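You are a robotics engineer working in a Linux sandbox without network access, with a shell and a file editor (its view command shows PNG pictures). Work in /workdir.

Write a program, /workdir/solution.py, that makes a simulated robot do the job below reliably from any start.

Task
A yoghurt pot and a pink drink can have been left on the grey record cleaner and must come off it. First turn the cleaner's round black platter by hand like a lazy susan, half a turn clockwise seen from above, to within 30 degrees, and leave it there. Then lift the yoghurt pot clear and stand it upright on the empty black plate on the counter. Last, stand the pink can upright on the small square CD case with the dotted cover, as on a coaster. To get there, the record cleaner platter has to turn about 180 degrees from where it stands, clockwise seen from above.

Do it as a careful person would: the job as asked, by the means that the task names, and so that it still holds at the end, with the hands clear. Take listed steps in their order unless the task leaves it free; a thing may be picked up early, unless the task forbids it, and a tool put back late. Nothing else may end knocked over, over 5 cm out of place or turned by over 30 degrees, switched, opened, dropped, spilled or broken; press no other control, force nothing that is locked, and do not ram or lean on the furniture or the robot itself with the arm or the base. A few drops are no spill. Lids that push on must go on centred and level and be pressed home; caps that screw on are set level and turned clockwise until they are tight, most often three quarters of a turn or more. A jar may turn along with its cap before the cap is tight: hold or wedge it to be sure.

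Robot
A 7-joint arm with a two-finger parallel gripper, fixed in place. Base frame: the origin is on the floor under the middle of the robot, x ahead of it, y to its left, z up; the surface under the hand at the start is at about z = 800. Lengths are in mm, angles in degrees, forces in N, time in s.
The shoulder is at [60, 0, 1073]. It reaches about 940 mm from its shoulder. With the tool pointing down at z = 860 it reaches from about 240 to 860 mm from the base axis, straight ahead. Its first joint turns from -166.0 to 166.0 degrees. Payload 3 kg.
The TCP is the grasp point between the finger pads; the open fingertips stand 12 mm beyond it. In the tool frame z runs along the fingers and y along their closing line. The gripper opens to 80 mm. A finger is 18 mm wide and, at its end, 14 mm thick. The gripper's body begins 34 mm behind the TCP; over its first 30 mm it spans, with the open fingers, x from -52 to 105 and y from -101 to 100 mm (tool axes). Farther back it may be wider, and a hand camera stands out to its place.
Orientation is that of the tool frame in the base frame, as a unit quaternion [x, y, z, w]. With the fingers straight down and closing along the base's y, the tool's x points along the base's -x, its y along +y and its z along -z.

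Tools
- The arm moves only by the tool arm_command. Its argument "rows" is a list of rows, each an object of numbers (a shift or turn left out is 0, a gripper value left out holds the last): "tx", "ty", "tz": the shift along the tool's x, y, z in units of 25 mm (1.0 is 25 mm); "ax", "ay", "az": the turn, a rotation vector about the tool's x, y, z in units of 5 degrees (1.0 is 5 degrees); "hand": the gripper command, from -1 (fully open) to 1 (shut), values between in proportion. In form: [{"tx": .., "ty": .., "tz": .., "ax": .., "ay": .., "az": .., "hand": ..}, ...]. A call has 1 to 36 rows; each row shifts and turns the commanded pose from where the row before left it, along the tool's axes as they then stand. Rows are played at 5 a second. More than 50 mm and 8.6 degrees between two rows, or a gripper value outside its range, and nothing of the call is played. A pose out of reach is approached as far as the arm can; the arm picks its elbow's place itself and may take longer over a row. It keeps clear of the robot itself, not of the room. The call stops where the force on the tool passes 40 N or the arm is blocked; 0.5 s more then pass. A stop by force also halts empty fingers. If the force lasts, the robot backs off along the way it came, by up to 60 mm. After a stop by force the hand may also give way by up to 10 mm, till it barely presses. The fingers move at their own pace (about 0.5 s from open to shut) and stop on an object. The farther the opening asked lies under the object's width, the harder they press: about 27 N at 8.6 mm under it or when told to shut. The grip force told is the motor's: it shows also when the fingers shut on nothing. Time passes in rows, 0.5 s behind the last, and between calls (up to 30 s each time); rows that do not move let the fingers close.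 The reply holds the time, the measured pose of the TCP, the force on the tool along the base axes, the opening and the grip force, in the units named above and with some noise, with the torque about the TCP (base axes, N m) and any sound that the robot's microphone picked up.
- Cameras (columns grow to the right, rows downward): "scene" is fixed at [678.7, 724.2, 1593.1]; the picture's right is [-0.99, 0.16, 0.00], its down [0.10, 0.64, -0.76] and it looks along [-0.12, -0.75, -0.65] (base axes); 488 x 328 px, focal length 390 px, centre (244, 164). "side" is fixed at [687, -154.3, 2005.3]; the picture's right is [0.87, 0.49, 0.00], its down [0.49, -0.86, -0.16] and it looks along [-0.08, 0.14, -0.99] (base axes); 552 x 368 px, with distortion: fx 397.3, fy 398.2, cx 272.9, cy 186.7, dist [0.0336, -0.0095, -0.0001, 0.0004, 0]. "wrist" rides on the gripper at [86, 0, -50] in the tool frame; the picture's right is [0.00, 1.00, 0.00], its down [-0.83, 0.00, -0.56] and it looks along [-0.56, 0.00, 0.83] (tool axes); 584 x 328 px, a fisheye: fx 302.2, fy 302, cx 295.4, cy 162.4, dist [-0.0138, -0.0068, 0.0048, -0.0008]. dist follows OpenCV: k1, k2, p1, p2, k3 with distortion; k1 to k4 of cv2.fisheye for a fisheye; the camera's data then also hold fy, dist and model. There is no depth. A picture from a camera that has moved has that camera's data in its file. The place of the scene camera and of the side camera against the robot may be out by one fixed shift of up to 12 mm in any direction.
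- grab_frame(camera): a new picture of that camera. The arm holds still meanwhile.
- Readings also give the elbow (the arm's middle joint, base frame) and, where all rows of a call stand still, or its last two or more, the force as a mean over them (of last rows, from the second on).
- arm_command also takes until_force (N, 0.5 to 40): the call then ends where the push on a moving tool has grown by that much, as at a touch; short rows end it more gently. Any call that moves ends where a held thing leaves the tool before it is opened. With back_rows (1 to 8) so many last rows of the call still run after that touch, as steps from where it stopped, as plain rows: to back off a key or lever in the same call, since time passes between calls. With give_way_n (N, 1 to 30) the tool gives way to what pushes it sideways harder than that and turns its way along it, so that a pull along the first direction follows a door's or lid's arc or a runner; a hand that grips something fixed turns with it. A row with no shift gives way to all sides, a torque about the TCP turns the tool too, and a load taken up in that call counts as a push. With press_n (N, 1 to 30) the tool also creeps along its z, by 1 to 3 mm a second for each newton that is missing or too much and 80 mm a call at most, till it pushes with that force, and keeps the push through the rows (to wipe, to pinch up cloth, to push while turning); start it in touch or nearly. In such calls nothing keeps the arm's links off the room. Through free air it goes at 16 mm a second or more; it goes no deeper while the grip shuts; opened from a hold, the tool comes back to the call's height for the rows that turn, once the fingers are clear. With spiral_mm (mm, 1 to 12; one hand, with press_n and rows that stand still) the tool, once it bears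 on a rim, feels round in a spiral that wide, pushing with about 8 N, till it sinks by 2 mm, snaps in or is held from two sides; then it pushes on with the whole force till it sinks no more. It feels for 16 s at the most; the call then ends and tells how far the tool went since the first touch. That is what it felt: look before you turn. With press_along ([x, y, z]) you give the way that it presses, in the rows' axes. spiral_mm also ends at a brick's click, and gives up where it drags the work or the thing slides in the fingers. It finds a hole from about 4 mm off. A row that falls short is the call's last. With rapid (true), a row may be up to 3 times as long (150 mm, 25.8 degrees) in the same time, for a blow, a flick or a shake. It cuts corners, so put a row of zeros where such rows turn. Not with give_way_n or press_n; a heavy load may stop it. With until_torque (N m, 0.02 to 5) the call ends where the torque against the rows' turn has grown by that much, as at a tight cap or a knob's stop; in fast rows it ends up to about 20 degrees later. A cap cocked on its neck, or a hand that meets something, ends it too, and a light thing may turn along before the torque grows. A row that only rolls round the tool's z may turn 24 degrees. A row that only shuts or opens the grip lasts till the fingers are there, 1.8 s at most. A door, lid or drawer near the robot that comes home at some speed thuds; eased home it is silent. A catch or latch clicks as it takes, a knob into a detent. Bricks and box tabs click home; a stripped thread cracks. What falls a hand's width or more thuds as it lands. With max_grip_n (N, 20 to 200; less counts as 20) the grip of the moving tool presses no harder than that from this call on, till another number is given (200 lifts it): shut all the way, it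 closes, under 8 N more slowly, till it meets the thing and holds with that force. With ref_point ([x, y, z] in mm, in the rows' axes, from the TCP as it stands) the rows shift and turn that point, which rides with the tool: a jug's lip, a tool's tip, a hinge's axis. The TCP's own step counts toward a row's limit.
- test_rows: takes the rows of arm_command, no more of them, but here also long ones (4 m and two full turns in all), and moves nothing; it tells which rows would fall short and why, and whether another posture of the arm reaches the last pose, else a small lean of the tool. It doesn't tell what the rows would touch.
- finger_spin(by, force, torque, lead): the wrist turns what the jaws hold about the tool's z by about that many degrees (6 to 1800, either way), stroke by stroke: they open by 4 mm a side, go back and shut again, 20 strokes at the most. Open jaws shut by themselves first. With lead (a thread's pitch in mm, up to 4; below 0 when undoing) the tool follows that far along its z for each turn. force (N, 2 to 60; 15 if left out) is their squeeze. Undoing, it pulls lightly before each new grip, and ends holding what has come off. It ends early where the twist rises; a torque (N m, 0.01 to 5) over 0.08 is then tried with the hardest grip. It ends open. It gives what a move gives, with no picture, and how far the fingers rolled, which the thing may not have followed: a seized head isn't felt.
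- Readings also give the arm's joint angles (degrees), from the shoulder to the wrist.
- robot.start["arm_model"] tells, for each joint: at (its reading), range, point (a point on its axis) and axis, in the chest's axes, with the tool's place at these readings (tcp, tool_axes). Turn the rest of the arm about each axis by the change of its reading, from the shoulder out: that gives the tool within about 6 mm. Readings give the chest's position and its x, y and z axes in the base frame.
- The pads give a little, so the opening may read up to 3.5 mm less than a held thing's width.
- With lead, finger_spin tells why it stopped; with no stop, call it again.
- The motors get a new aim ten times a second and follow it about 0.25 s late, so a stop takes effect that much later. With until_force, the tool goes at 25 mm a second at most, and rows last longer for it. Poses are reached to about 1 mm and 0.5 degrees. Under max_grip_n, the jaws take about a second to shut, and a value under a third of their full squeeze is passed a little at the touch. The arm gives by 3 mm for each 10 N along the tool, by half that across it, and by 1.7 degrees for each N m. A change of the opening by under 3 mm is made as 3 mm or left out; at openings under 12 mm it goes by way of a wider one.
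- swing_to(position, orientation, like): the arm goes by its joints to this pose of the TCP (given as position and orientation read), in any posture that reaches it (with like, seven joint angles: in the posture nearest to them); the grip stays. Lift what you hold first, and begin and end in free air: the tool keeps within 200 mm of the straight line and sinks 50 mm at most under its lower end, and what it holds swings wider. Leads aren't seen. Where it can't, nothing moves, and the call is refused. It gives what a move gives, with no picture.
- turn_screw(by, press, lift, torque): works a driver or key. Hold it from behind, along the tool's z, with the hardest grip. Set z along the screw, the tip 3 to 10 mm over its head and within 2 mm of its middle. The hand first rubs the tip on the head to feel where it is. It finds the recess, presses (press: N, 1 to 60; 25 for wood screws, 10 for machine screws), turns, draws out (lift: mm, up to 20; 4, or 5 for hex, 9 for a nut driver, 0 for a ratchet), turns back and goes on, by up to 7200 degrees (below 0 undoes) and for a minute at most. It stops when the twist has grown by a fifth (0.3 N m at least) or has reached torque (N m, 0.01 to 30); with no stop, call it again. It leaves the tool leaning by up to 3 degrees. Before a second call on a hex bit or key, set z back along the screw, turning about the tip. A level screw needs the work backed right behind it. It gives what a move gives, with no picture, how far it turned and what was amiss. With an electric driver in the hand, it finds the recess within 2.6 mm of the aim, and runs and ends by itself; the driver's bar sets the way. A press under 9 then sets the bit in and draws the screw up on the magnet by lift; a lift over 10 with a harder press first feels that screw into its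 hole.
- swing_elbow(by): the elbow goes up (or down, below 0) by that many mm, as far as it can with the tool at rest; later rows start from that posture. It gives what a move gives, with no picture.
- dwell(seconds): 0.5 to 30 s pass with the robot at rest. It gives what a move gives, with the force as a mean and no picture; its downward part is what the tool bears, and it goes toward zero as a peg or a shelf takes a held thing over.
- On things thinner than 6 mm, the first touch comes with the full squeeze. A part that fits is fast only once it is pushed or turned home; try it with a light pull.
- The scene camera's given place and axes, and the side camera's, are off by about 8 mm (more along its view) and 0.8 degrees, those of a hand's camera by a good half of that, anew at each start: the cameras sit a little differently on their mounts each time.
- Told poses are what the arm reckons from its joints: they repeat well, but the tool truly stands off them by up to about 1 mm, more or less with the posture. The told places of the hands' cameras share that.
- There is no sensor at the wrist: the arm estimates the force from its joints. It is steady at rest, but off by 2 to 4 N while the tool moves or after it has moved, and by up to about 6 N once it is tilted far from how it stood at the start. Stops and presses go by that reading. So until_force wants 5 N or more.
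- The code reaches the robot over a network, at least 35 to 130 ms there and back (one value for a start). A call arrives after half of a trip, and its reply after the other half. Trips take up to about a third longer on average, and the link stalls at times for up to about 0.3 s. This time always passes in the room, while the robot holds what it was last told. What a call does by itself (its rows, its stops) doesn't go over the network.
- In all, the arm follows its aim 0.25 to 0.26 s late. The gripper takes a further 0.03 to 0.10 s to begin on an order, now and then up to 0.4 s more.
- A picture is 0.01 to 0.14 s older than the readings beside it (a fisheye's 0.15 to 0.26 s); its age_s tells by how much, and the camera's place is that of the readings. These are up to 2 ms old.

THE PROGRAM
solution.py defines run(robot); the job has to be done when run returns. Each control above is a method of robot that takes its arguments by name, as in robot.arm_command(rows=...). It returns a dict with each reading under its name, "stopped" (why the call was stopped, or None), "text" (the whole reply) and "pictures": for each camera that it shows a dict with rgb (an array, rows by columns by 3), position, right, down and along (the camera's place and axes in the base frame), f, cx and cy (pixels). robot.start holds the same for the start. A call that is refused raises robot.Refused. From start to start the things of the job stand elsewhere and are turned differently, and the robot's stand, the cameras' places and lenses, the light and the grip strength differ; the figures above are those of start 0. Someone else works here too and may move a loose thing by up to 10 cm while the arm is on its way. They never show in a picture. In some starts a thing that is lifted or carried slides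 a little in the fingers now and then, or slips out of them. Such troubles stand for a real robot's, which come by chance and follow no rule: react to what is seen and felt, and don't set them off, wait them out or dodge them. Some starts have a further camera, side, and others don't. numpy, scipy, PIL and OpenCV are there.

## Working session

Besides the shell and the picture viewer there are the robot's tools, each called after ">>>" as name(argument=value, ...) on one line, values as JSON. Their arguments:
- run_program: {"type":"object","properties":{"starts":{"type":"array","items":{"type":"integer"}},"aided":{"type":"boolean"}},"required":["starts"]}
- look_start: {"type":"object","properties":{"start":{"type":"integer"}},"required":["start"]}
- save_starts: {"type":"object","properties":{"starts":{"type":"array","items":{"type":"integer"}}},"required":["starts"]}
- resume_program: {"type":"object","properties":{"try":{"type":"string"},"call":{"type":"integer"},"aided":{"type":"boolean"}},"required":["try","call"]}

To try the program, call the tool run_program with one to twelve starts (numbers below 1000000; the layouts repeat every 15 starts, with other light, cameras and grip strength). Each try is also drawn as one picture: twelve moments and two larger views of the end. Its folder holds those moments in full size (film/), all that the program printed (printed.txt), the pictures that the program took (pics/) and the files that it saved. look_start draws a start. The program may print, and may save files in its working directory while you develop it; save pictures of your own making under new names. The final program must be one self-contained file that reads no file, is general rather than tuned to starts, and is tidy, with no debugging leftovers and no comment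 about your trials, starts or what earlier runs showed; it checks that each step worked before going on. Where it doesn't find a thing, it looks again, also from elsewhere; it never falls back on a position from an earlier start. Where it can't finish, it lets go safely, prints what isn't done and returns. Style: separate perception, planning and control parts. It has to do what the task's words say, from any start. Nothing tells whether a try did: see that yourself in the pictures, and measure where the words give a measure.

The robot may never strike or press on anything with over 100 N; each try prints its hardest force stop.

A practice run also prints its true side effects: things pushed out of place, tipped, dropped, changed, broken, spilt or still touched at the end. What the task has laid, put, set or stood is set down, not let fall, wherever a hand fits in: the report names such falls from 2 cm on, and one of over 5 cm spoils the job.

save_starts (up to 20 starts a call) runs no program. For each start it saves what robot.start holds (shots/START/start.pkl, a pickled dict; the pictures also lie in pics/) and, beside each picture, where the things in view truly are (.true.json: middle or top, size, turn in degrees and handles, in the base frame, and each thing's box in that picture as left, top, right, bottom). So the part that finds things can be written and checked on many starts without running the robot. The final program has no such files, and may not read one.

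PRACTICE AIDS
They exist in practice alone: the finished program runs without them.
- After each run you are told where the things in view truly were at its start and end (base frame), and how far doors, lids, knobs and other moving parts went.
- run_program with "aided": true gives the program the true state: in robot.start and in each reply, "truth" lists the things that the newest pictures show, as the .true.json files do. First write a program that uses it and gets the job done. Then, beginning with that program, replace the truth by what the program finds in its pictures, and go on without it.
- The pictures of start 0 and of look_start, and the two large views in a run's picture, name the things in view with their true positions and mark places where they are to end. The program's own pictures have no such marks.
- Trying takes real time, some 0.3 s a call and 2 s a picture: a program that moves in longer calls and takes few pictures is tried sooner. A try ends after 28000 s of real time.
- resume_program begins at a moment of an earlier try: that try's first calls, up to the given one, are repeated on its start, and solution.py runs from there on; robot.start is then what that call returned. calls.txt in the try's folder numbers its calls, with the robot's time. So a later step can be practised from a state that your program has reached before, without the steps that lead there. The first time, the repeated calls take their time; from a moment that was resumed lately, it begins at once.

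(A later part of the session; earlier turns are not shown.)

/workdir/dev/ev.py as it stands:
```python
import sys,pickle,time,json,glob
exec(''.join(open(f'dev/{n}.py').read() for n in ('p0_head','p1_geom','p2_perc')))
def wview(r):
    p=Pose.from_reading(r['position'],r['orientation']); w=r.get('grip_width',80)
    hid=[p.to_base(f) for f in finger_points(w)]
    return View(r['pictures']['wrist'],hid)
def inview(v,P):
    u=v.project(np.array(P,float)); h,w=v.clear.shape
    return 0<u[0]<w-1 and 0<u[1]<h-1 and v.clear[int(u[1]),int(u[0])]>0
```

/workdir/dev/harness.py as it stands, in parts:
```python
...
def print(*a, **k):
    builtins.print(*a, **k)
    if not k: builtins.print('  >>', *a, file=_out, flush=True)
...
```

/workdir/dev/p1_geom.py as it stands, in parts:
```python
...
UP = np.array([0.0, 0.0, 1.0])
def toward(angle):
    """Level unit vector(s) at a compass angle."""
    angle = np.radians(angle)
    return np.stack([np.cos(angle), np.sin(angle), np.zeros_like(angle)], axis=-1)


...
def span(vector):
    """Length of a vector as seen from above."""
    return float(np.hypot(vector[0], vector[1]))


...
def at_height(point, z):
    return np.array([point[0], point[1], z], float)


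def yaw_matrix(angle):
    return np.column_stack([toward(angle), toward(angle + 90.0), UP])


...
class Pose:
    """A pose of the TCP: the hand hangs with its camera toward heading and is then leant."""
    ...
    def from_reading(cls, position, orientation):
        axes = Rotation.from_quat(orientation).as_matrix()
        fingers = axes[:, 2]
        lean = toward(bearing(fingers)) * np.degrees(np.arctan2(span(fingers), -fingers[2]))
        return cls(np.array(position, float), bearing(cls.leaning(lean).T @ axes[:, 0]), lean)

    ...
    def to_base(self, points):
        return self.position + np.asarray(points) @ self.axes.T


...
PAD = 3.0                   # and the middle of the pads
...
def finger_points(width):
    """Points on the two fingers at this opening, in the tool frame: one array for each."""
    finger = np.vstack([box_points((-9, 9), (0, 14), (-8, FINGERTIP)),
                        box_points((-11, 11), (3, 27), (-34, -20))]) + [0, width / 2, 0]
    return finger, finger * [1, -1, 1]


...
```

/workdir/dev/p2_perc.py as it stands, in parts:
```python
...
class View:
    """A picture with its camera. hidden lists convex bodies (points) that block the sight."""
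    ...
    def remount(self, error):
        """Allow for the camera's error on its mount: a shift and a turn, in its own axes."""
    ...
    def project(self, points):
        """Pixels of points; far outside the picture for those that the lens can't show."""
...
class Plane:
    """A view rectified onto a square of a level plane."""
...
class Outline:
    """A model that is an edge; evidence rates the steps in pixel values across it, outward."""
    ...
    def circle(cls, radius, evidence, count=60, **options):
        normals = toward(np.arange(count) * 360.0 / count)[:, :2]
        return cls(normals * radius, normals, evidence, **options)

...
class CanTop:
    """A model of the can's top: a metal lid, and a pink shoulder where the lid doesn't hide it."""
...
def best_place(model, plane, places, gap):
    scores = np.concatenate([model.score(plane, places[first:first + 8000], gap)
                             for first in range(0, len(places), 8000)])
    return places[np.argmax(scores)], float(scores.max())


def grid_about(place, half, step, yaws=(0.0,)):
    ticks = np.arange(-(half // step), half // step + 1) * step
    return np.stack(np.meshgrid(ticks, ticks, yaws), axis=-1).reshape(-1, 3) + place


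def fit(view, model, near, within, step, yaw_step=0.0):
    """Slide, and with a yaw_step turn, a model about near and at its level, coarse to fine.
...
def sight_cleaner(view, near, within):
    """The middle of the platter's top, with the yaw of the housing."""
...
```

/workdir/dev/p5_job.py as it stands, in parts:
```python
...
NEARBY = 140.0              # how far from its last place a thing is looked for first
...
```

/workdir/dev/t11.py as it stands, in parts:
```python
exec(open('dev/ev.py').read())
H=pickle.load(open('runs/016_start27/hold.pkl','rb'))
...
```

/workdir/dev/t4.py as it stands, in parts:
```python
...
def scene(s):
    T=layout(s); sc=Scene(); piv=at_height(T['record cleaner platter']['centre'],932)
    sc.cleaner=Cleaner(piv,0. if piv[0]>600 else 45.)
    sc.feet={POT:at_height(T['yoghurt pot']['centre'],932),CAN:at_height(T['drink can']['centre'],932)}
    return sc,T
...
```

```bash
cd /workdir && awk '/^(2[0-9]|[345][0-9]|6[0-9]) |TRUE|>>/' runs/018_start210/trace.txt | sed -n '10,75p' | cut -c1-175
```

```text
26 arm 10 {'until_force': 6.0} t 77.7 [706.5, 394.0, 944.3] F [0.3, 0.8, 0.0] w 0.0 gf 21.1 q [54, 52, -36, 67, 30, 70, 76] stopped in row 9: TOUCH 
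27 arm 9 {'press_n': 8.0} t 80.2 [683.2, 375.3, 944.5] F [-1.7, 3.4, 7.8] w 0.0 gf 21.1 q [57, 45, -36, 79, 27, 64, 62]  
28 arm 7  t 82.2 [682.9, 374.9, 963.5] F [-0.2, 1.2, -1.7] w 0.0 gf 21.1 q [57, 44, -36, 78, 26, 66, 62]  
29 arm 15  t 85.8 [665.9, 289.0, 1202.3] F [1.3, 0.1, -0.9] w 0.0 gf 21.2 q [40, 34, -32, 54, 29, 105, 54]  
30 look wrist
      TRUE platter 169.4
      TRUE yoghurt pot [740.0, 268.0, 966.0] -> [746.0, 261.0, 966.0] tilt 0
      TRUE drink can [854.0, 292.0, 989.0] -> [851.0, 313.0, 989.0] tilt 0
31 arm 4 {'max_grip_n': 20.0} t 88.1 [665.9, 289.0, 1202.4] F [1.4, 0.2, -0.9] w 80.1 gf 0.0 q [40, 34, -32, 54, 29, 105, 54]  
32 arm 4 {'max_grip_n': 20.0} t 89.5 [665.9, 289.0, 1202.4] F [1.3, 0.2, -0.9] w 80.1 gf 0.0 q [40, 34, -32, 54, 29, 105, 54]  
33 arm 15  t 93.7 [745.7, 260.8, 1110.2] F [0.0, -0.5, -1.0] w 80.1 gf 0.1 q [38, 40, -29, 59, 18, 86, -8]  
34 look wrist
35 arm 6  t 95.8 [747.1, 260.5, 1040.0] F [0.6, 1.1, 0.1] w 80.1 gf 0.0 q [41, 40, -30, 70, 20, 75, -10]  
36 look wrist
37 arm 5  t 97.6 [745.4, 261.6, 1039.9] F [1.2, 1.1, -0.6] w 80.1 gf 0.1 q [41, 40, -30, 69, 20, 76, -9]  
38 arm 11 {'until_force': 8.0} t 100.4 [744.8, 261.7, 984.8] F [-0.3, 1.3, -0.5] w 80.1 gf 0.3 q [41, 42, -29, 74, 20, 69, -10]  
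39 arm 4 {'max_grip_n': 20.0} t 102.6 [744.9, 261.6, 984.7] F [-0.1, 2.2, 0.3] w 60.5 gf 13.0 q [41, 42, -29, 75, 20, 68, -10]  
40 arm 7  t 104.7 [744.9, 261.2, 1009.6] F [-0.1, 0.5, -2.2] w 60.5 gf 12.5 q [41, 40, -29, 73, 20, 71, -9]  
41 arm 23  t 110.2 [419.2, 164.5, 990.1] F [1.8, -0.4, -2.2] w 60.5 gf 12.8 q [54, -23, -30, 152, -16, 48, 12]  
42 look wrist
      TRUE platter 170.9
      TRUE yoghurt pot [746.0, 261.0, 966.0] -> [420.0, 165.0, 971.0] tilt 1
43 arm 8  t 112.7 [419.4, 164.7, 898.3] F [0.0, 0.7, -0.7] w 60.5 gf 12.8 q [57, -8, -34, 157, -10, 30, 7]  
44 look wrist
      TRUE yoghurt pot [420.0, 165.0, 971.0] -> [420.0, 165.0, 879.0] tilt 1
45 arm 9  t 115.4 [418.6, 165.5, 884.1] F [1.4, 2.3, -1.6] w 60.5 gf 11.8 q [58, -5, -34, 157, -6, 28, 4]  
46 arm 16 {'until_force': 6.0} t 119.1 [418.6, 165.4, 858.8] F [0.8, -0.3, 0.0] w 60.5 gf 12.8 q [58, 0, -34, 157, 1, 22, -1] stopped in row 15: TOUCH 
47 arm 4 {'max_grip_n': 20.0} t 120.7 [418.6, 165.4, 858.8] F [0.9, -0.4, -0.4] w 79.4 gf 0.1 q [58, 0, -34, 157, 1, 22, -1]  
48 arm 8  t 122.9 [418.5, 165.1, 914.0] F [-1.1, 0.5, -1.6] w 79.4 gf 0.0 q [55, -11, -32, 157, -10, 33, 7]  
49 arm 13  t 126.2 [313.5, 117.6, 1054.6] F [-0.7, 0.3, -0.1] w 79.4 gf 0.0 q [46, -54, -20, 163, -17, 70, 15]  
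50 look wrist
      TRUE yoghurt pot [420.0, 165.0, 879.0] -> [419.0, 166.0, 840.0] tilt 0
51 arm 4 {'max_grip_n': 20.0} t 128.0 [313.6, 117.6, 1054.6] F [-0.7, 0.6, -0.2] w 79.4 gf 0.0 q [46, -54, -20, 163, -17, 70, 15]  
52 arm 31  t 135.3 [812.2, 296.3, 1137.2] F [-0.3, -0.7, -0.7] w 79.4 gf 0.1 q [158, -42, -124, 84, -59, 31, -148]  
53 look wrist
54 arm 6  t 137.4 [814.5, 294.9, 1067.2] F [0.9, -0.4, -0.9] w 79.4 gf 0.2 q [157, -49, -122, 86, -73, 30, -139]  
55 look wrist
56 arm 2  t 138.7 [815.5, 295.3, 1067.6] F [1.1, -0.8, -0.8] w 79.4 gf 0.1 q [157, -49, -122, 86, -73, 30, -139]  
57 arm 12 {'until_force': 8.0} t 141.7 [852.0, 309.4, 1028.2] F [1.0, -0.4, -1.5] w 79.4 gf 0.0 q [163, -60, -122, 74, -78, 32, -141]  
58 arm 4 {'max_grip_n': 25.0} t 143.5 [851.9, 309.3, 1028.7] F [0.6, -0.2, -1.7] w 65.1 gf 18.0 q [163, -60, -122, 74, -78, 32, -141]  
59 arm 7  t 145.6 [852.2, 309.5, 1053.1] F [0.3, 0.5, -4.2] w 65.1 gf 18.5 q [162, -59, -120, 74, -76, 34, -143]  
60 arm 36  t 153.5 [510.5, -315.8, 1082.7] F [-0.6, -0.2, -4.1] w 65.1 gf 18.9 q [27, -22, -68, 140, -77, 12, -121]  
61 arm 5  t 155.2 [510.6, -315.8, 1038.2] F [0.3, 2.6, -4.3] w 65.1 gf 18.5 q [28, -5, -74, 137, -90, -4, -102]  
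62 arm 5  t 156.8 [508.1, -314.9, 1036.5] F [0.4, 2.2, -4.5] w 65.1 gf 18.3 q [27, -6, -74, 137, -93, -4, -99]  
63 look wrist
      TRUE drink can [852.0, 311.0, 989.0] -> [509.0, -314.0, 998.0] tilt 0
64 arm 7  t 159.7 [540.0, -338.2, 1001.0] F [-0.4, 1.7, -4.4] w 65.1 gf 18.2 q [65, -25, -106, 130, -106, 12, -96]  
65 look wrist
      TRUE drink can [509.0, -314.0, 998.0] -> [541.0, -338.0, 962.0] tilt 0
66 arm 13  t 163.4 [615.0, -390.7, 931.3] F [2.2, 1.8, -2.9] w 65.1 gf 18.4 q [85, -47, -120, 113, -112, 22, -101]  
67 arm 16 {'until_force': 6.0} t 167.1 [615.0, -390.4, 906.8] F [-0.8, 0.0, -4.1] w 65.1 gf 18.2 q [87, -50, -122, 112, -119, 23, -97] stopped in row 15: TOUCH 
68 arm 4 {'max_grip_n': 20.0} t 168.7 [615.1, -390.4, 906.8] F [-0.7, 0.0, -0.9] w 80.1 gf 0.1 q [87, -50, -122, 112, -119, 23, -97]  
69 arm 8  t 171.0 [582.4, -368.0, 945.5] F [0.1, 0.4, -0.3] w 80.1 gf 0.0 q [79, -40, -117, 120, -116, 20, -95]  
      TRUE drink can [541.0, -338.0, 962.0] -> [616.0, -390.0, 868.0] tilt 0
  >> Done; the platter has turned by 180 degrees.
```

```bash
cd /workdir && sed -n '15,60p' runs/018_start210/trace.txt | cut -c1-175; python3 - <<'EOF'
import pickle,numpy as np
from PIL import Image
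L=pickle.load(open('runs/018_start210/log.pkl','rb'))
ims=[r['pictures']['wrist']['rgb'] for r in L if r.get('call') in (13,22,24,30)]
print([r.get('call') for r in L])
Image.fromarray(np.vstack([np.hstack(ims[:2]),np.hstack(ims[2:4])]).astype(np.uint8)).save('tmp_hold.png')
EOF
```

```text
    sight_case 1.20 [615.0, -389.0, 810.0] err [0.7, 1.8] | 0.35 [916.0, 43.0, 810.0] err [302.2, 434.2] | 0.86 [618.0, -384.0, 810.0] err [3.7, 7.5] | 1.32 [617.0, -391.0, 81
11 arm 4 {'max_grip_n': 20.0} t 37.8 [724.4, 276.6, 1202.2] F [0.9, 0.0, -1.0] w 0.0 gf 21.4 q [32, 11, -11, 97, 4, 38, -182]  
12 arm 7  t 39.9 [733.2, 272.4, 1202.9] F [0.2, 1.0, -1.1] w 0.0 gf 21.1 q [32, 12, -11, 96, 3, 38, -182]  
13 look wrist
    sight_cleaner 1.47 [773.0, 289.0, 932.0] err [5.0, -1.4]
    sight_pot 1.64 [797.0, 314.0, 932.0] err [1.8, -0.4]
    sight_can 1.83 [684.0, 283.0, 932.0] err [2.0, -0.2]
14 arm 19  t 45.6 [794.2, 170.1, 1145.2] F [-0.9, 1.9, -1.2] w 0.0 gf 20.6 q [26, 47, -23, 40, 5, 93, -102]  
15 look wrist
    sight_pot 1.60 [796.0, 312.0, 932.0] err [0.9, -1.9]
    sight_can 0.61 [563.0, 239.0, 932.0] err [-118.8, -43.8]
    sight_can 0.27 [701.0, 266.0, 910.0] err [18.6, -16.8]
    sight_can 0.31 [641.0, 309.0, 805.0] err [-40.8, 26.1]
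16 arm 12  t 49.2 [818.3, 176.1, 957.2] F [-0.3, 1.4, 0.7] w 0.0 gf 21.1 q [30, 52, -24, 60, 7, 69, -100]  
17 arm 10 {'until_force': 6.0} t 52.0 [818.9, 176.0, 945.8] F [0.2, 0.1, -0.3] w 0.0 gf 21.5 q [29, 53, -23, 60, 7, 68, -100] stopped in row 10: TOUCH 
18 arm 36 {'press_n': 8.0} t 59.8 [682.8, 369.6, 945.7] F [-3.1, 1.9, 8.7] w 0.0 gf 20.5 q [51, 47, -34, 74, 36, 74, 54]  
19 arm 7 {'press_n': 8.0} t 61.8 [728.6, 399.8, 945.6] F [-2.5, 0.7, 7.6] w 0.0 gf 21.4 q [47, 56, -34, 58, 41, 75, 82]  
20 arm 7  t 63.9 [727.4, 399.5, 966.2] F [-0.3, 1.4, 0.4] w 0.0 gf 21.2 q [47, 55, -34, 57, 40, 76, 82]  
21 arm 16  t 67.8 [665.1, 288.1, 1202.0] F [-1.2, 1.4, 0.7] w 0.0 gf 21.3 q [42, 34, -36, 55, 31, 105, 54]  
22 look wrist
      TRUE platter 183.4
      TRUE yoghurt pot [795.0, 314.0, 966.0] -> [740.0, 268.0, 966.0] tilt 0
      TRUE drink can [682.0, 283.0, 989.0] -> [854.0, 292.0, 989.0] tilt 0
    sight_cleaner 1.49 [766.0, 289.0, 932.0] err [-1.5, -0.6]
    sight_pot 1.63 [740.0, 267.0, 932.0] err [-0.2, -0.6]
    sight_can 1.78 [852.0, 292.0, 932.0] err [-1.5, -0.2]
    turn 180.4 -> 193.9
23 arm 10  t 71.8 [696.7, 387.7, 1143.5] F [-1.0, 0.0, -2.0] w 0.0 gf 20.8 q [47, 49, -38, 40, 27, 97, 81]  
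24 look wrist
    sight_pot 1.59 [740.0, 267.0, 932.0] err [0.1, -0.6]
    sight_can 1.47 [852.0, 293.0, 932.0] err [-1.8, 0.6]
25 arm 12  t 75.2 [706.0, 394.3, 955.7] F [-0.2, 1.1, -1.3] w 0.0 gf 21.1 q [54, 51, -37, 66, 30, 71, 76]  
26 arm 10 {'until_force': 6.0} t 77.7 [706.5, 394.0, 944.3] F [0.3, 0.8, 0.0] w 0.0 gf 21.1 q [54, 52, -36, 67, 30, 70, 76] stopped in row 9: TOUCH 
27 arm 9 {'press_n': 8.0} t 80.2 [683.2, 375.3, 944.5] F [-1.7, 3.4, 7.8] w 0.0 gf 21.1 q [57, 45, -36, 79, 27, 64, 62]  
28 arm 7  t 82.2 [682.9, 374.9, 963.5] F [-0.2, 1.2, -1.7] w 0.0 gf 21.1 q [57, 44, -36, 78, 26, 66, 62]  
29 arm 15  t 85.8 [665.9, 289.0, 1202.3] F [1.3, 0.1, -0.9] w 0.0 gf 21.2 q [40, 34, -32, 54, 29, 105, 54]  
30 look wrist
      TRUE platter 169.4
      TRUE yoghurt pot [740.0, 268.0, 966.0] -> [746.0, 261.0, 966.0] tilt 0
      TRUE drink can [854.0, 292.0, 989.0] -> [851.0, 313.0, 989.0] tilt 0
    sight_cleaner 1.50 [767.0, 289.0, 932.0] err [-1.2, -0.6]
    sight_pot 1.63 [746.0, 261.0, 932.0] err [0.1, -0.2]
    sight_can 1.84 [850.0, 312.0, 932.0] err [-0.8, -0.7]
    turn -13.8 -> -14.1
31 arm 4 {'max_grip_n': 20.0} t 88.1 [665.9, 289.0, 1202.4] F [1.4, 0.2, -0.9] w 80.1 gf 0.0 q [40, 34, -32, 54, 29, 105, 54]  
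32 arm 4 {'max_grip_n': 20.0} t 89.5 [665.9, 289.0, 1202.4] F [1.3, 0.2, -0.9] w 80.1 gf 0.0 q [40, 34, -32, 54, 29, 105, 54]  
[None, 2, 4, 6, 8, 10, 13, 15, 22, 24, 30, 34, 36, 42, 44, 50, 53, 55, 63, 65, 72]
```

View /workdir/tmp_hold.png

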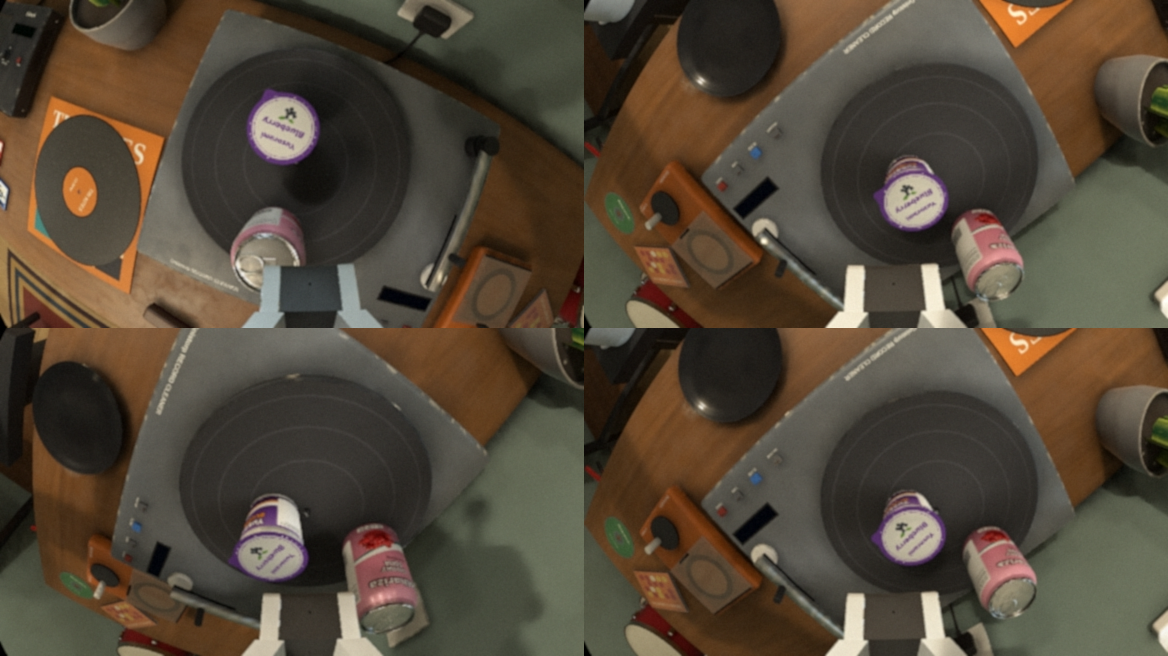

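```bash
cd /workdir && cat > dev/t13.py <<'EOF'
exec(open('dev/ev.py').read())
import re
def mount(d):
    m=re.findall(r'mount \[(.*?)\]',open(d+'/trace.txt').read()); return np.array(m[-1].split(),float)
S=[]
m27=mount('runs/014_start27')
for r in pickle.load(open('runs/016_start27/hold.pkl','rb'))[::2]: S.append(('h27',r,m27))
for f in sorted(glob.glob('runs/01[348]_*/log.pkl')):
    d=f[:-8]
    for r in pickle.load(open(f,'rb'))[1:]:
        if 64<r['grip_width']<68 and 'wrist' in r['pictures']: S.append((d[5:],r,mount(d)))
out=[]
for n,r,m in S:
    t=[t for t in r['truth'] if t['name']=='drink can']
    if not t or r['grip_width']>70: continue
    p=Pose.from_reading(r['position'],r['orientation'])
    out.append((n,r['pictures']['wrist'],r['position'],r['orientation'],r['grip_width'],m,t[0]['centre'][2]+57.5-p.to_base([0,0,PAD])[2]))
pickle.dump(out,open('dev/held.pkl','wb')); print(len(out))
EOF
python3 dev/t13.py
cat > dev/t14.py <<'EOF'
exec(open('dev/ev.py').read())
D=pickle.load(open('dev/held.pkl','rb'))
RIM=Outline.circle(CanTop.RIM, lambda light, red, blue: (red-0.6*abs(blue-0.07))/0.15, 90, widest_gap=1.0, least_seen=0.6)
def depth(view,pads):
    res=[]
    for d in np.arange(3.0,27.0,1.5):
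        top,_,s=fit(view,RIM,pads+UP*d,2.0,1.0)
        res.append((s,d,top-pads))
    return max(res,key=lambda x:x[0])
E=[]
t0=time.time()
for n,pic,pos,ori,w,m,true in D:
    p=Pose.from_reading(pos,ori)
    v=View(pic,[p.to_base(f) for f in finger_points(w)]).remount(m)
    s,d,off=depth(v,p.to_base([0,0,PAD]))
    E.append(d-true); print(n,f'tip {span(p.lean):.0f} true {true:.1f} got {d:.1f} err {d-true:.1f} s {s:.2f}',np.round(off[:2]@yaw_matrix(p.heading)[:2,:2],1))
print(np.mean(E),np.std(E),(time.time()-t0)/len(D))
EOF
python3 dev/t14.py | awk 'NR%2==0 || /^[-0-9.e ]*$/'
```

```text
64
h27 tip 45 true 21.5 got 16.5 err -5.0 s 0.48 [0.8 0.1]
h27 tip 45 true 21.1 got 15.0 err -6.1 s 0.47 [0.8 0.1]
h27 tip 45 true 16.4 got 12.0 err -4.4 s 0.50 [0.8 0.1]
h27 tip 45 true 16.3 got 10.5 err -5.8 s 0.49 [ 0.9 -0.1]
h27 tip 45 true 20.8 got 15.0 err -5.8 s 0.44 [0.5 0.2]
h27 tip 46 true 20.2 got 19.5 err -0.7 s 0.44 [-0.1  0.2]
h27 tip 45 true 15.0 got 10.5 err -4.5 s 0.46 [0.8 0.1]
h27 tip 45 true 15.6 got 10.5 err -5.1 s 0.45 [ 0.7 -0.3]
h27 tip 45 true 15.4 got 9.0 err -6.4 s 0.46 [ 1.1 -0. ]
013_start10 tip 45 true 21.0 got 16.5 err -4.5 s 0.49 [-0.5 -0.6]
013_start3 tip 45 true 20.9 got 16.5 err -4.4 s 0.51 [-0.1 -0.5]
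013_start5 tip 45 true 21.1 got 13.5 err -7.6 s 0.53 [0.6 0.4]
013_start7 tip 45 true 21.4 got 15.0 err -6.4 s 0.50 [0.9 0.1]
014_start101 tip 45 true 15.8 got 10.5 err -5.3 s 0.56 [0. 0.]
014_start103 tip 45 true 18.1 got 12.0 err -6.1 s 0.52 [ 0.6 -0.9]
014_start105 tip 45 true 21.1 got 16.5 err -4.6 s 0.52 [0.4 0.3]
014_start111 tip 45 true 20.6 got 18.0 err -2.6 s 0.56 [-0.1  0.6]
014_start17 tip 45 true 20.3 got 16.5 err -3.8 s 0.52 [ 1.  -0.3]
014_start23 tip 45 true 20.9 got 16.5 err -4.4 s 0.52 [-0.5  0.2]
014_start29 tip 45 true 13.6 got 12.0 err -1.6 s 0.57 [ 1.7 -0.3]
018_start200 tip 45 true 16.0 got 13.5 err -2.5 s 0.56 [ 1.  -0.6]
018_start201 tip 45 true 21.8 got 18.0 err -3.8 s 0.49 [ 0.5 -0.2]
018_start202 tip 45 true 20.6 got 21.0 err 0.4 s 0.51 [ 0.2 -0.7]
018_start203 tip 45 true 20.2 got 18.0 err -2.2 s 0.53 [ 0.6 -0.5]
018_start204 tip 45 true 14.9 got 10.5 err -4.4 s 0.55 [0.4 0.4]
018_start205 tip 45 true 21.0 got 18.0 err -3.0 s 0.53 [-0.2  0.1]
018_start206 tip 45 true 21.0 got 16.5 err -4.5 s 0.55 [0.7 0.6]
018_start207 tip 45 true 14.8 got 10.5 err -4.3 s 0.57 [ 0.1 -0.6]
018_start208 tip 45 true 20.4 got 16.5 err -3.9 s 0.53 [0.6 0.4]
018_start209 tip 45 true 20.9 got 16.5 err -4.4 s 0.52 [ 0.9 -0.5]
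018_start210 tip 45 true 20.6 got 15.0 err -5.6 s 0.53 [ 0.1 -0.6]
018_start211 tip 45 true 21.1 got 13.5 err -7.6 s 0.53 [ 0.6 -0. ]
-4.246490716427806 1.7327185944157952 0.2899392358958721
```

```bash
cd /workdir && cat > dev/t15.py <<'EOF'
exec(open('dev/ev.py').read())
from PIL import Image
D=pickle.load(open('dev/held.pkl','rb'))
tiles=[]
for n,pic,pos,ori,w,m,true in D[::4][:16]:
    p=Pose.from_reading(pos,ori)
    v=View(pic).remount(m)
    c=p.to_base([0,0,PAD])+UP*true
    t=np.arange(-37,37,0.25)
    a,b=np.meshgrid(t,t)
    P=c+a[...,None]*toward(p.heading-90)-b[...,None]*toward(p.heading)
    im=cv2.remap(v.rgb,v.project(P).astype(np.float32),None,cv2.INTER_LINEAR)
    im=np.clip(255*(im/255)**0.7,0,255).astype(np.uint8)
    for r in (24,27.5):
        for k in range(0,360,10): cv2.circle(im,(int(148+r*4*np.cos(np.radians(k))),int(148+r*4*np.sin(np.radians(k)))),0,(0,255,0),-1)
    tiles.append(im)
Image.fromarray(np.vstack([np.hstack(tiles[i:i+4]) for i in range(0,16,4)])).save('tmp_hold.png')
EOF
python3 dev/t15.py
```

```text
(no output)
```

View /workdir/tmp_hold.png

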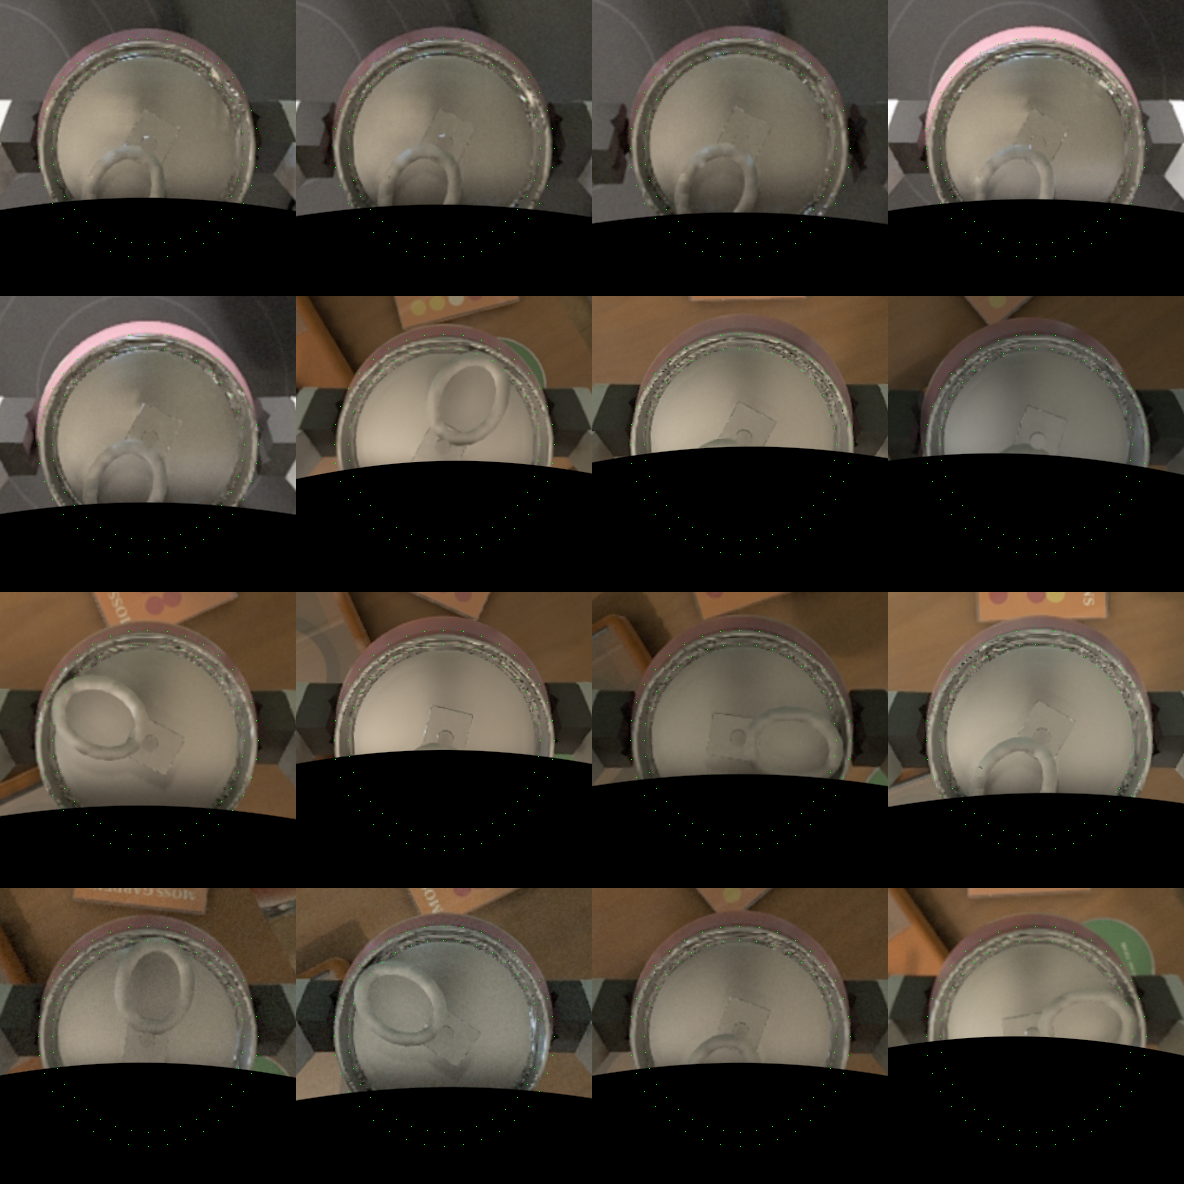

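```bash
cd /workdir && cat > dev/t14.py <<'EOF'
exec(open('dev/ev.py').read())
D=pickle.load(open('dev/held.pkl','rb'))
def depth(view,pads,RIM):
    res=[]
    for d in np.arange(3.0,27.0,1.0):
        plane=Plane(view,pads+UP*d,32.0,0.25)
        place,s=best_place(RIM,plane,grid_about(at_height(pads,0),2.0,0.25),1.0)
        res.append((s,d,place-pads))
    return max(res,key=lambda x:x[0])
V=[]
for n,pic,pos,ori,w,m,true in D:
    p=Pose.from_reading(pos,ori)
    V.append((n,View(pic).remount(m),p,true))
for name,RIM in {
 'a':Outline.circle(26.8, lambda light, red, blue: np.maximum(red/0.2,-light/0.4), 90, widest_gap=0.6),
 'b':Outline.circle(26.8, lambda light, red, blue: red/0.25-light/0.6, 90, widest_gap=0.6),
 'c':Outline.circle(26.8, lambda light, red, blue: red/0.4-light/0.8, 90, widest_gap=0.8),
 'd':Outline.circle(26.8, lambda light, red, blue: red/0.4-light/0.8, 120, widest_gap=0.45),
 }.items():
    E=[];S=[];t0=time.time()
    for n,v,p,true in V:
        s,d,off=depth(v,p.to_base([0,0,PAD]),RIM); E.append(d-true); S.append(s)
    print(name,np.round([np.mean(E),np.std(E),min(E),max(E),min(S),np.mean(S),(time.time()-t0)/len(V)],2))
    print(np.round(E).astype(int).tolist())
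EOF
python3 dev/t14.py
```

```text
a [1.95 1.15 0.08 4.38 0.8  0.88 0.31]
[0, 0, 1, 1, 1, 1, 1, 1, 0, 1, 2, 2, 1, 1, 1, 1, 2, 2, 3, 3, 1, 1, 1, 1, 3, 3, 1, 1, 4, 2, 3, 3, 2, 2, 3, 3, 1, 1, 4, 4, 3, 3, 3, 2, 4, 4, 4, 4, 1, 0, 3, 2, 1, 1, 3, 2, 2, 3, 2, 3, 1, 1, 2, 1]
b [ 0.84  3.12 -6.81  5.37  0.43  0.86  0.32]
[0, 0, 1, 1, 1, 1, 1, 1, 0, -7, -6, -6, -6, -6, -7, -7, -6, -6, 3, 3, 1, 1, 1, 1, 2, 2, 1, 1, 3, 2, 3, 3, 3, 2, 2, 3, 2, 2, 5, 4, 3, 3, 3, 2, 4, 4, 4, 4, 1, 0, 3, 2, 0, 1, 3, 2, 2, 3, 2, 3, 1, 1, 2, 1]
c [ 2.21  1.91 -6.2   5.37  0.4   0.79  0.34]
[1, 0, 2, 1, 2, 2, 2, 1, 1, 2, -6, -6, 3, 4, 3, 3, 4, 4, 4, 4, 1, 1, 1, 1, 4, 3, 1, 2, 4, 3, 3, 3, 3, 2, 3, 3, 2, 2, 5, 4, 3, 3, 3, 2, 4, 4, 4, 4, 1, 0, 3, 3, 1, 1, 4, 2, 2, 3, 3, 3, 1, 2, 2, 1]
d [ 1.03  2.98 -6.81  4.38  0.32  0.72  0.32]
[0, 0, 1, 1, 1, 1, 2, 1, 0, -7, -6, -6, 3, -6, -7, -7, -6, -6, 3, 3, 1, 1, 1, 1, 3, 2, 1, 1, 3, 2, 3, 3, 2, 2, 2, 3, 2, 2, 4, 4, 2, 3, 3, 2, 4, 4, 4, 4, 1, 1, 3, 3, 1, 1, 3, 2, 2, 3, 3, 3, 1, 1, 2, 1]
```

```bash
cd /workdir && for f in runs/01[48]_*/trace.txt; do echo -n "${f:5:12} "; grep sight_cleaner $f | tail -n +2 | sed 's/ *sight_cleaner //; s/\[[0-9., -]*932.0\] err//' | tr '\n' ' '; grep -m1 mount $f | sed 's/.*\]//'; done; echo; grep -h "sight_plate\|sight_case" runs/018_*/trace.txt | grep -v '|' | awk '{print $1, $2}' | sort | awk '{a[$1]=a[$1]" "$2} END{for(k in a) print k, a[k]}'; grep -h "sight_can\|sight_pot" runs/018_*/trace.txt | awk '{e=$7; gsub(/[\[,]/,"",e); f=$8; gsub(/\]/,"",f); if (e*e+f*f<64 ) print $1, $2}' | sort | awk '{a[$1]=a[$1]" "$2} END{for(k in a) print k, substr(a[k],1,200)}'
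```

```text
014_start101 1.36  [1.2, 0.5] 1.41  [1.0, 0.5] 1.50  [-1.0, -1.5] 1.50  [-1.0, -1.2]  206
014_start103 1.16  [0.3, -0.9] 1.08  [0.6, -0.9] 1.16  [-0.9, -1.9]  169
014_start105 1.42  [2.8, -1.1] 1.45  [1.8, -0.4] 1.54  [-1.0, 0.1]  170
014_start111 1.38  [2.3, 1.0] 1.39  [1.6, 0.8] 1.48  [6.1, 0.5] 1.48  [0.8, -0.2]  174
014_start17/ 1.38  [0.8, -0.9] 1.43  [1.0, -0.6] 1.40  [5.5, -1.1] 1.53  [-1.5, -2.1] 1.40  [-0.8, -2.4] 1.51  [-1.5, -2.1]  144
014_start23/ 1.40  [1.5, 0.4] 1.46  [2.5, 0.9] 1.52  [-0.5, -0.6] 1.53  [0.5, -0.1] 1.35  [0.2, -0.9]  208
014_start27/ 1.44  [1.4, 0.1] 1.26  [0.1, -0.4] 1.51  [-1.4, -2.6] 1.53  [-1.4, -2.4] 1.26  [-0.4, -2.4]  176
014_start29/ 1.42  [1.2, 0.2] 1.43  [1.5, 0.7] 1.52  [-1.2, -0.5] 1.51  [-0.8, -0.3] 0.97  [1.0, 0.7]  182
018_start200 1.31  [1.0, -1.7] 1.43  [0.5, -1.7] 1.52  [-0.5, -0.2] 1.53  [-1.5, -1.2]  242
018_start201 1.37  [0.8, 0.5] 1.38  [0.8, 0.5] 1.55  [4.5, -0.2] 1.51  [-0.8, -0.5]  137
018_start202 1.40  [0.0, -0.1] 1.23  [10.0, 3.9] 1.54  [-2.0, -0.4] 1.54  [-1.8, -0.1]  203
018_start203 1.38  [-0.1, -1.4] 1.19  [0.1, -1.1] 1.54  [-0.6, -1.1] 1.53  [-1.1, -1.4] 1.45  [-0.4, -1.4]  200
018_start204 1.42  [1.2, 0.6] 1.37  [1.8, 0.9] 1.52  [-0.5, -1.9] 1.30  [0.8, -2.4] 1.52  [-0.5, -1.6]  151
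018_start205 1.39  [2.1, -0.2] 1.36  [2.4, -0.2] 1.54  [-0.4, -2.5] 1.46  [0.4, -3.7] 1.38  [4.9, -2.0]  160
018_start206 1.25  [0.1, 2.1] 1.42  [-0.9, 0.6] 1.50  [-3.4, -2.1] 1.51  [-3.4, -2.4]  173
018_start207 1.41  [0.9, 1.0] 1.40  [1.4, 1.0] 1.49  [-1.6, -2.0] 1.50  [-2.3, -2.0] 1.35  [-0.8, -2.8]  114
018_start208 1.34  [0.6, 0.4] 1.28  [1.9, 0.9] 1.43  [-0.6, -1.1]  164
018_start209 1.38  [1.4, -0.4] 1.38  [0.9, -0.4] 1.54  [-1.1, -1.4] 1.51  [-1.9, -1.1] 1.45  [3.9, -1.1]  125
018_start210 1.39  [4.8, -1.6] 1.47  [5.0, -1.4] 1.49  [-1.5, -0.6] 1.50  [-1.2, -0.6]  192
018_start211 1.39  [3.6, -0.8] 1.36  [4.1, -0.2] 1.48  [-0.1, 0.2] 1.41  [-1.4, -1.0]  171

sight_case  0.51 0.51 0.57 0.62 0.62 0.62 0.63 0.64 0.67 0.68 0.74 0.75 1.26 1.29 1.29 1.29 1.29 1.30 1.30 1.31 1.31 1.32 1.32 1.32 1.32 1.32 1.32 1.33 1.33 1.33 1.33 1.34 1.34 1.34 1.34 1.34
sight_plate  0.93 1.15 1.30 1.31 1.41 1.46 1.46 1.47 1.48 1.52 1.54 1.54 1.54 1.55 1.56 1.56 1.57 1.57 1.58 1.58 1.59 1.59 1.59 1.60 1.60 1.60 1.60 1.60 1.61 1.61 1.61 1.61 1.62 1.62 1.63 1.63 1.63 1.64 1.64
sight_pot  0.14 0.20 0.59 1.35 1.47 1.51 1.52 1.52 1.53 1.54 1.54 1.54 1.55 1.55 1.55 1.55 1.57 1.58 1.59 1.59 1.59 1.59 1.59 1.59 1.60 1.60 1.60 1.61 1.61 1.61 1.61 1.62 1.62 1.62 1.62 1.62 1.63 1.63 1.63 1.63
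sight_can  0.44 0.56 0.60 0.86 0.93 0.94 1.04 1.06 1.08 1.14 1.14 1.15 1.21 1.25 1.26 1.27 1.27 1.31 1.31 1.33 1.34 1.35 1.36 1.39 1.41 1.41 1.45 1.47 1.48 1.55 1.55 1.59 1.61 1.61 1.64 1.65 1.66 1.67 1.71 1.72
```

```bash
cd /workdir && for f in runs/01[48]_*/trace.txt; do echo -n "${f:5:12} "; grep "sight_can" $f | awk '{e=$7; gsub(/[\[,]/,"",e); f=$8; gsub(/\]/,"",f); z=$5; if (z=="810.0]" || (z=="932.0]" && e*e+f*f<100) ) printf "%s%s ", $2, (z=="810.0]"?"c":"")}'; echo; done
cat > dev/t16.py <<'EOF'
exec(open('dev/ev.py').read())
import re
for f in sorted(glob.glob('runs/01[48]_*/log.pkl')):
    d=f[:-8]; L=pickle.load(open(f,'rb'))
    m=np.array(re.findall(r'mount \[(.*?)\]',open(d+'/trace.txt').read())[-1].split(),float)
    piv=np.array(L[-1]['known']['record cleaner platter']['pivot'])
    W=[r for r in L if 'wrist' in r['pictures']][1:6]
    t=time.time(); S=[sight_cleaner(wview(r).remount(m),piv+[8,-6,0],NEARBY if 0 else 140.) for r in W]; t=time.time()-t
    ok=[s for s in S if s.belief>=1]
    print(d[5:],' '.join(f'{s.belief:.2f}/{span(s.position-piv):.1f}' for s in S),'| med',np.round((np.median([s.position for s in ok],axis=0)-piv)[:2],1),f'{t:.1f}s')
EOF
python3 dev/t16.py
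```

```text
014_start101 2.22 2.03 1.62 1.99 2.47 2.22 1.23c 
014_start103 2.26 2.35 2.44 2.37 1.39c 
014_start105 1.95 1.77 1.89 2.17 1.21c 
014_start111 0.86 1.37 1.11 1.76 1.73 1.14c 
014_start17/ 0.54 1.47 0.65 1.75 1.84 1.73 2.05 1.06c 
014_start23/ 1.68 1.21 2.03 1.46 1.71 1.82 2.19 1.70 2.17 1.94 1.84 1.40c 
014_start27/ 1.30 1.61 1.74 1.85 1.35 1.45 1.61 1.90 
014_start29/ 1.73 2.28 2.32 1.60 1.97 1.34 1.54 1.98 2.14 1.45c 
018_start200 1.65 0.94 1.83 2.20 2.08 1.33c 
018_start201 0.44 1.41 1.14 1.48 1.99 1.21c 
018_start202 1.64 1.96 1.90 1.67 2.01 2.01 1.35c 
018_start203 1.72 1.26 2.05 1.31 1.14 1.89 2.22 2.01 1.39c 
018_start204 1.27 2.04 1.55 1.77 1.66 1.81 1.25c 
018_start205 1.71 1.98 1.99 0.60 2.13 2.13 2.13 1.41c 
018_start206 2.38 2.10 1.31 1.90 1.79 1.76 1.27c 
018_start207 1.55 1.94 1.77 0.86 1.75 1.08 1.59 2.21 1.94 0.57c 
018_start208 1.75 2.29 1.93 1.97 1.36c 
018_start209 2.13 2.27 2.33 1.84 1.93 1.06 1.73 2.12 2.08 0.40c 
018_start210 1.83 1.78 1.47 1.84 1.85 1.80 1.04c 
018_start211 1.34 0.93 1.61 1.80 1.92 1.15c 
014_start101 1.52/0.6 1.40/3.6 1.50/1.0 1.24/8.3 1.36/1.3 | med [ 1.2 -0.5] 0.7s
014_start103 1.41/1.9 0.96/2.3 1.36/0.4 1.28/5.9 1.17/0.9 | med [ 0.4 -1.2] 0.6s
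014_start105 1.55/1.6 1.36/5.4 1.55/1.1 1.32/10.0 1.41/2.9 | med [ 1. -1.] 0.6s
014_start111 1.42/0.6 1.21/5.0 1.50/1.1 1.39/4.5 1.38/2.5 | med [2.2 0.5] 0.5s
014_start17 1.47/2.1 1.39/4.6 1.51/1.4 1.33/9.2 1.38/1.1 | med [ 1. -2.] 0.6s
014_start23 1.51/1.5 1.21/3.8 1.53/1.5 1.27/6.7 1.40/1.6 | med [1.5 0.2] 0.5s
014_start27 1.36/1.6 1.28/4.2 1.53/0.8 1.30/8.0 1.44/1.2 | med [ 1.2 -1.2] 0.5s
014_start29 1.51/1.5 1.44/1.9 1.51/0.5 1.30/3.9 1.42/1.2 | med [1.5 0. ] 0.5s
018_start200 1.57/1.5 1.47/4.1 1.54/0.9 1.42/4.3 1.31/2.0 | med [ 0.8 -1.8] 0.5s
018_start201 1.48/1.8 1.14/2.0 1.55/0.6 1.22/10.8 1.37/1.1 | med [ 1. -1.] 0.6s
018_start202 1.48/1.3 1.25/3.1 1.54/1.1 1.35/2.6 1.40/0.2 | med [ 0. -1.] 0.5s
018_start203 1.54/0.8 1.01/1.4 1.55/1.5 1.35/3.8 1.38/1.5 | med [ 0.  -1.2] 0.5s
018_start204 1.50/1.1 1.41/4.4 1.52/2.5 1.38/4.8 1.42/1.3 | med [ 2.5 -1. ] 0.5s
018_start205 1.52/2.4 1.24/5.2 1.56/1.8 1.35/5.3 1.39/2.2 | med [ 2.2 -2. ] 0.5s
018_start206 1.45/3.7 1.13/3.7 1.50/0.5 1.26/7.1 1.25/2.0 | med [ 0.  -2.8] 0.5s
018_start207 1.48/2.1 1.35/5.4 1.50/1.5 1.30/5.7 1.41/1.4 | med [ 1.5 -2. ] 0.5s
018_start208 1.42/2.8 0.95/2.5 1.51/0.8 1.32/5.8 1.34/0.5 | med [ 0.6 -1.5] 0.5s
018_start209 1.54/1.0 1.43/2.7 1.55/0.2 1.31/6.6 1.39/1.3 | med [ 1.2 -1. ] 0.5s
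018_start210 1.49/1.0 1.32/7.0 1.49/2.2 1.20/13.6 1.39/5.0 | med [ 3.2 -1.5] 0.5s
018_start211 1.52/1.2 1.19/5.5 1.50/2.0 1.34/7.9 1.39/3.6 | med [ 2.  -0.8] 0.6s
```

```bash
cd /workdir && tail -14 runs/018_start209/trace.txt | cut -c1-150; tail -12 runs/018_start207/trace.txt | cut -c1-150; python3 - <<'EOF'
import pickle,numpy as np
from PIL import Image
ims=[]
for s in (209,207):
    L=pickle.load(open(f'runs/018_start{s}/log.pkl','rb'))
    ims+=[r['pictures']['wrist']['rgb'] for r in L[-2:]]
Image.fromarray(np.vstack([np.hstack(ims[:2]),np.hstack(ims[2:4])]).astype(np.uint8)).save('tmp_hold.png')
EOF
```

```text
76 arm 16 {'until_force': 6.0} t 191.4 [802.2, 224.2, 906.6] F [-2.3, 0.3, -4.0] w 65.8 gf 18.2 q [16, 42, 1, 102, 4, -9, -184] stopped in row 16: TOU
77 arm 4 {'max_grip_n': 20.0} t 193.0 [802.3, 223.4, 906.6] F [-2.0, 0.2, -1.8] w 79.8 gf 0.0 q [16, 42, 1, 102, 4, -9, -184]  
78 arm 8  t 195.1 [764.7, 212.2, 945.0] F [-0.3, -1.7, -2.8] w 79.8 gf 0.0 q [16, 32, 2, 112, 3, -10, -184]  
79 arm 12  t 198.2 [763.2, 211.7, 1081.6] F [-1.4, -0.7, -1.5] w 79.8 gf 0.0 q [20, 19, -4, 105, 2, 23, -181]  
80 look wrist
      TRUE drink can [720.0, 199.0, 962.0] -> [804.0, 227.0, 868.0] tilt 0
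    sight_can 0.40 [658.0, 99.0, 810.0] err [-146.2, -127.6]
    sight_can 0.21 [714.0, 166.0, 932.0] err [-90.5, -61.5]
    sight_can 0.26 [704.0, 155.0, 910.0] err [-100.2, -72.5]
    sight_can 1.61 [802.0, 226.0, 805.0] err [-2.2, -1.3]
    sight_case 0.51 [788.0, 236.0, 810.0] err [-16.5, 11.2]
81 arm 4 {'max_grip_n': 20.0} t 201.0 [763.2, 211.7, 1081.5] F [-1.5, -0.7, -1.6] w 79.8 gf 0.0 q [20, 19, -4, 105, 2, 23, -181]  
82 arm 8  t 203.2 [763.1, 211.3, 1150.0] F [-1.3, -0.3, -2.7] w 79.8 gf 0.1 q [20, 15, -3, 100, 1, 31, -181]  
  >> Done; the platter has turned by 177 degrees.
75 arm 8  t 183.2 [698.0, 216.1, 951.6] F [1.3, 0.6, -1.4] w 80.1 gf 0.1 q [24, 24, -8, 126, -14, -16, -165]  
76 arm 10  t 185.8 [695.4, 214.3, 1081.5] F [-1.5, -0.5, -3.3] w 80.1 gf 0.0 q [1, 9, 17, 119, -7, 19, -176]  
77 look wrist
      TRUE drink can [650.0, 200.0, 956.0] -> [735.0, 228.0, 868.0] tilt 0
    sight_can 0.57 [631.0, 108.0, 810.0] err [-104.1, -120.2]
    sight_can 0.31 [690.0, 162.0, 932.0] err [-44.9, -66.2]
    sight_can 0.38 [678.0, 143.0, 910.0] err [-57.5, -85.2]
    sight_can 1.45 [738.0, 232.0, 805.0] err [2.7, 4.0]
    sight_case 0.64 [738.0, 228.0, 810.0] err [0.3, 0.4]
78 arm 4 {'max_grip_n': 20.0} t 188.3 [695.4, 214.4, 1081.4] F [-1.5, -0.5, -3.0] w 80.1 gf 0.1 q [1, 9, 17, 119, -7, 18, -176]  
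79 arm 8  t 190.5 [695.3, 214.5, 1149.7] F [0.6, -0.3, -2.4] w 80.1 gf 0.1 q [0, 4, 19, 114, -3, 28, -178]  
  >> Done; the platter has turned by 180 degrees.
```

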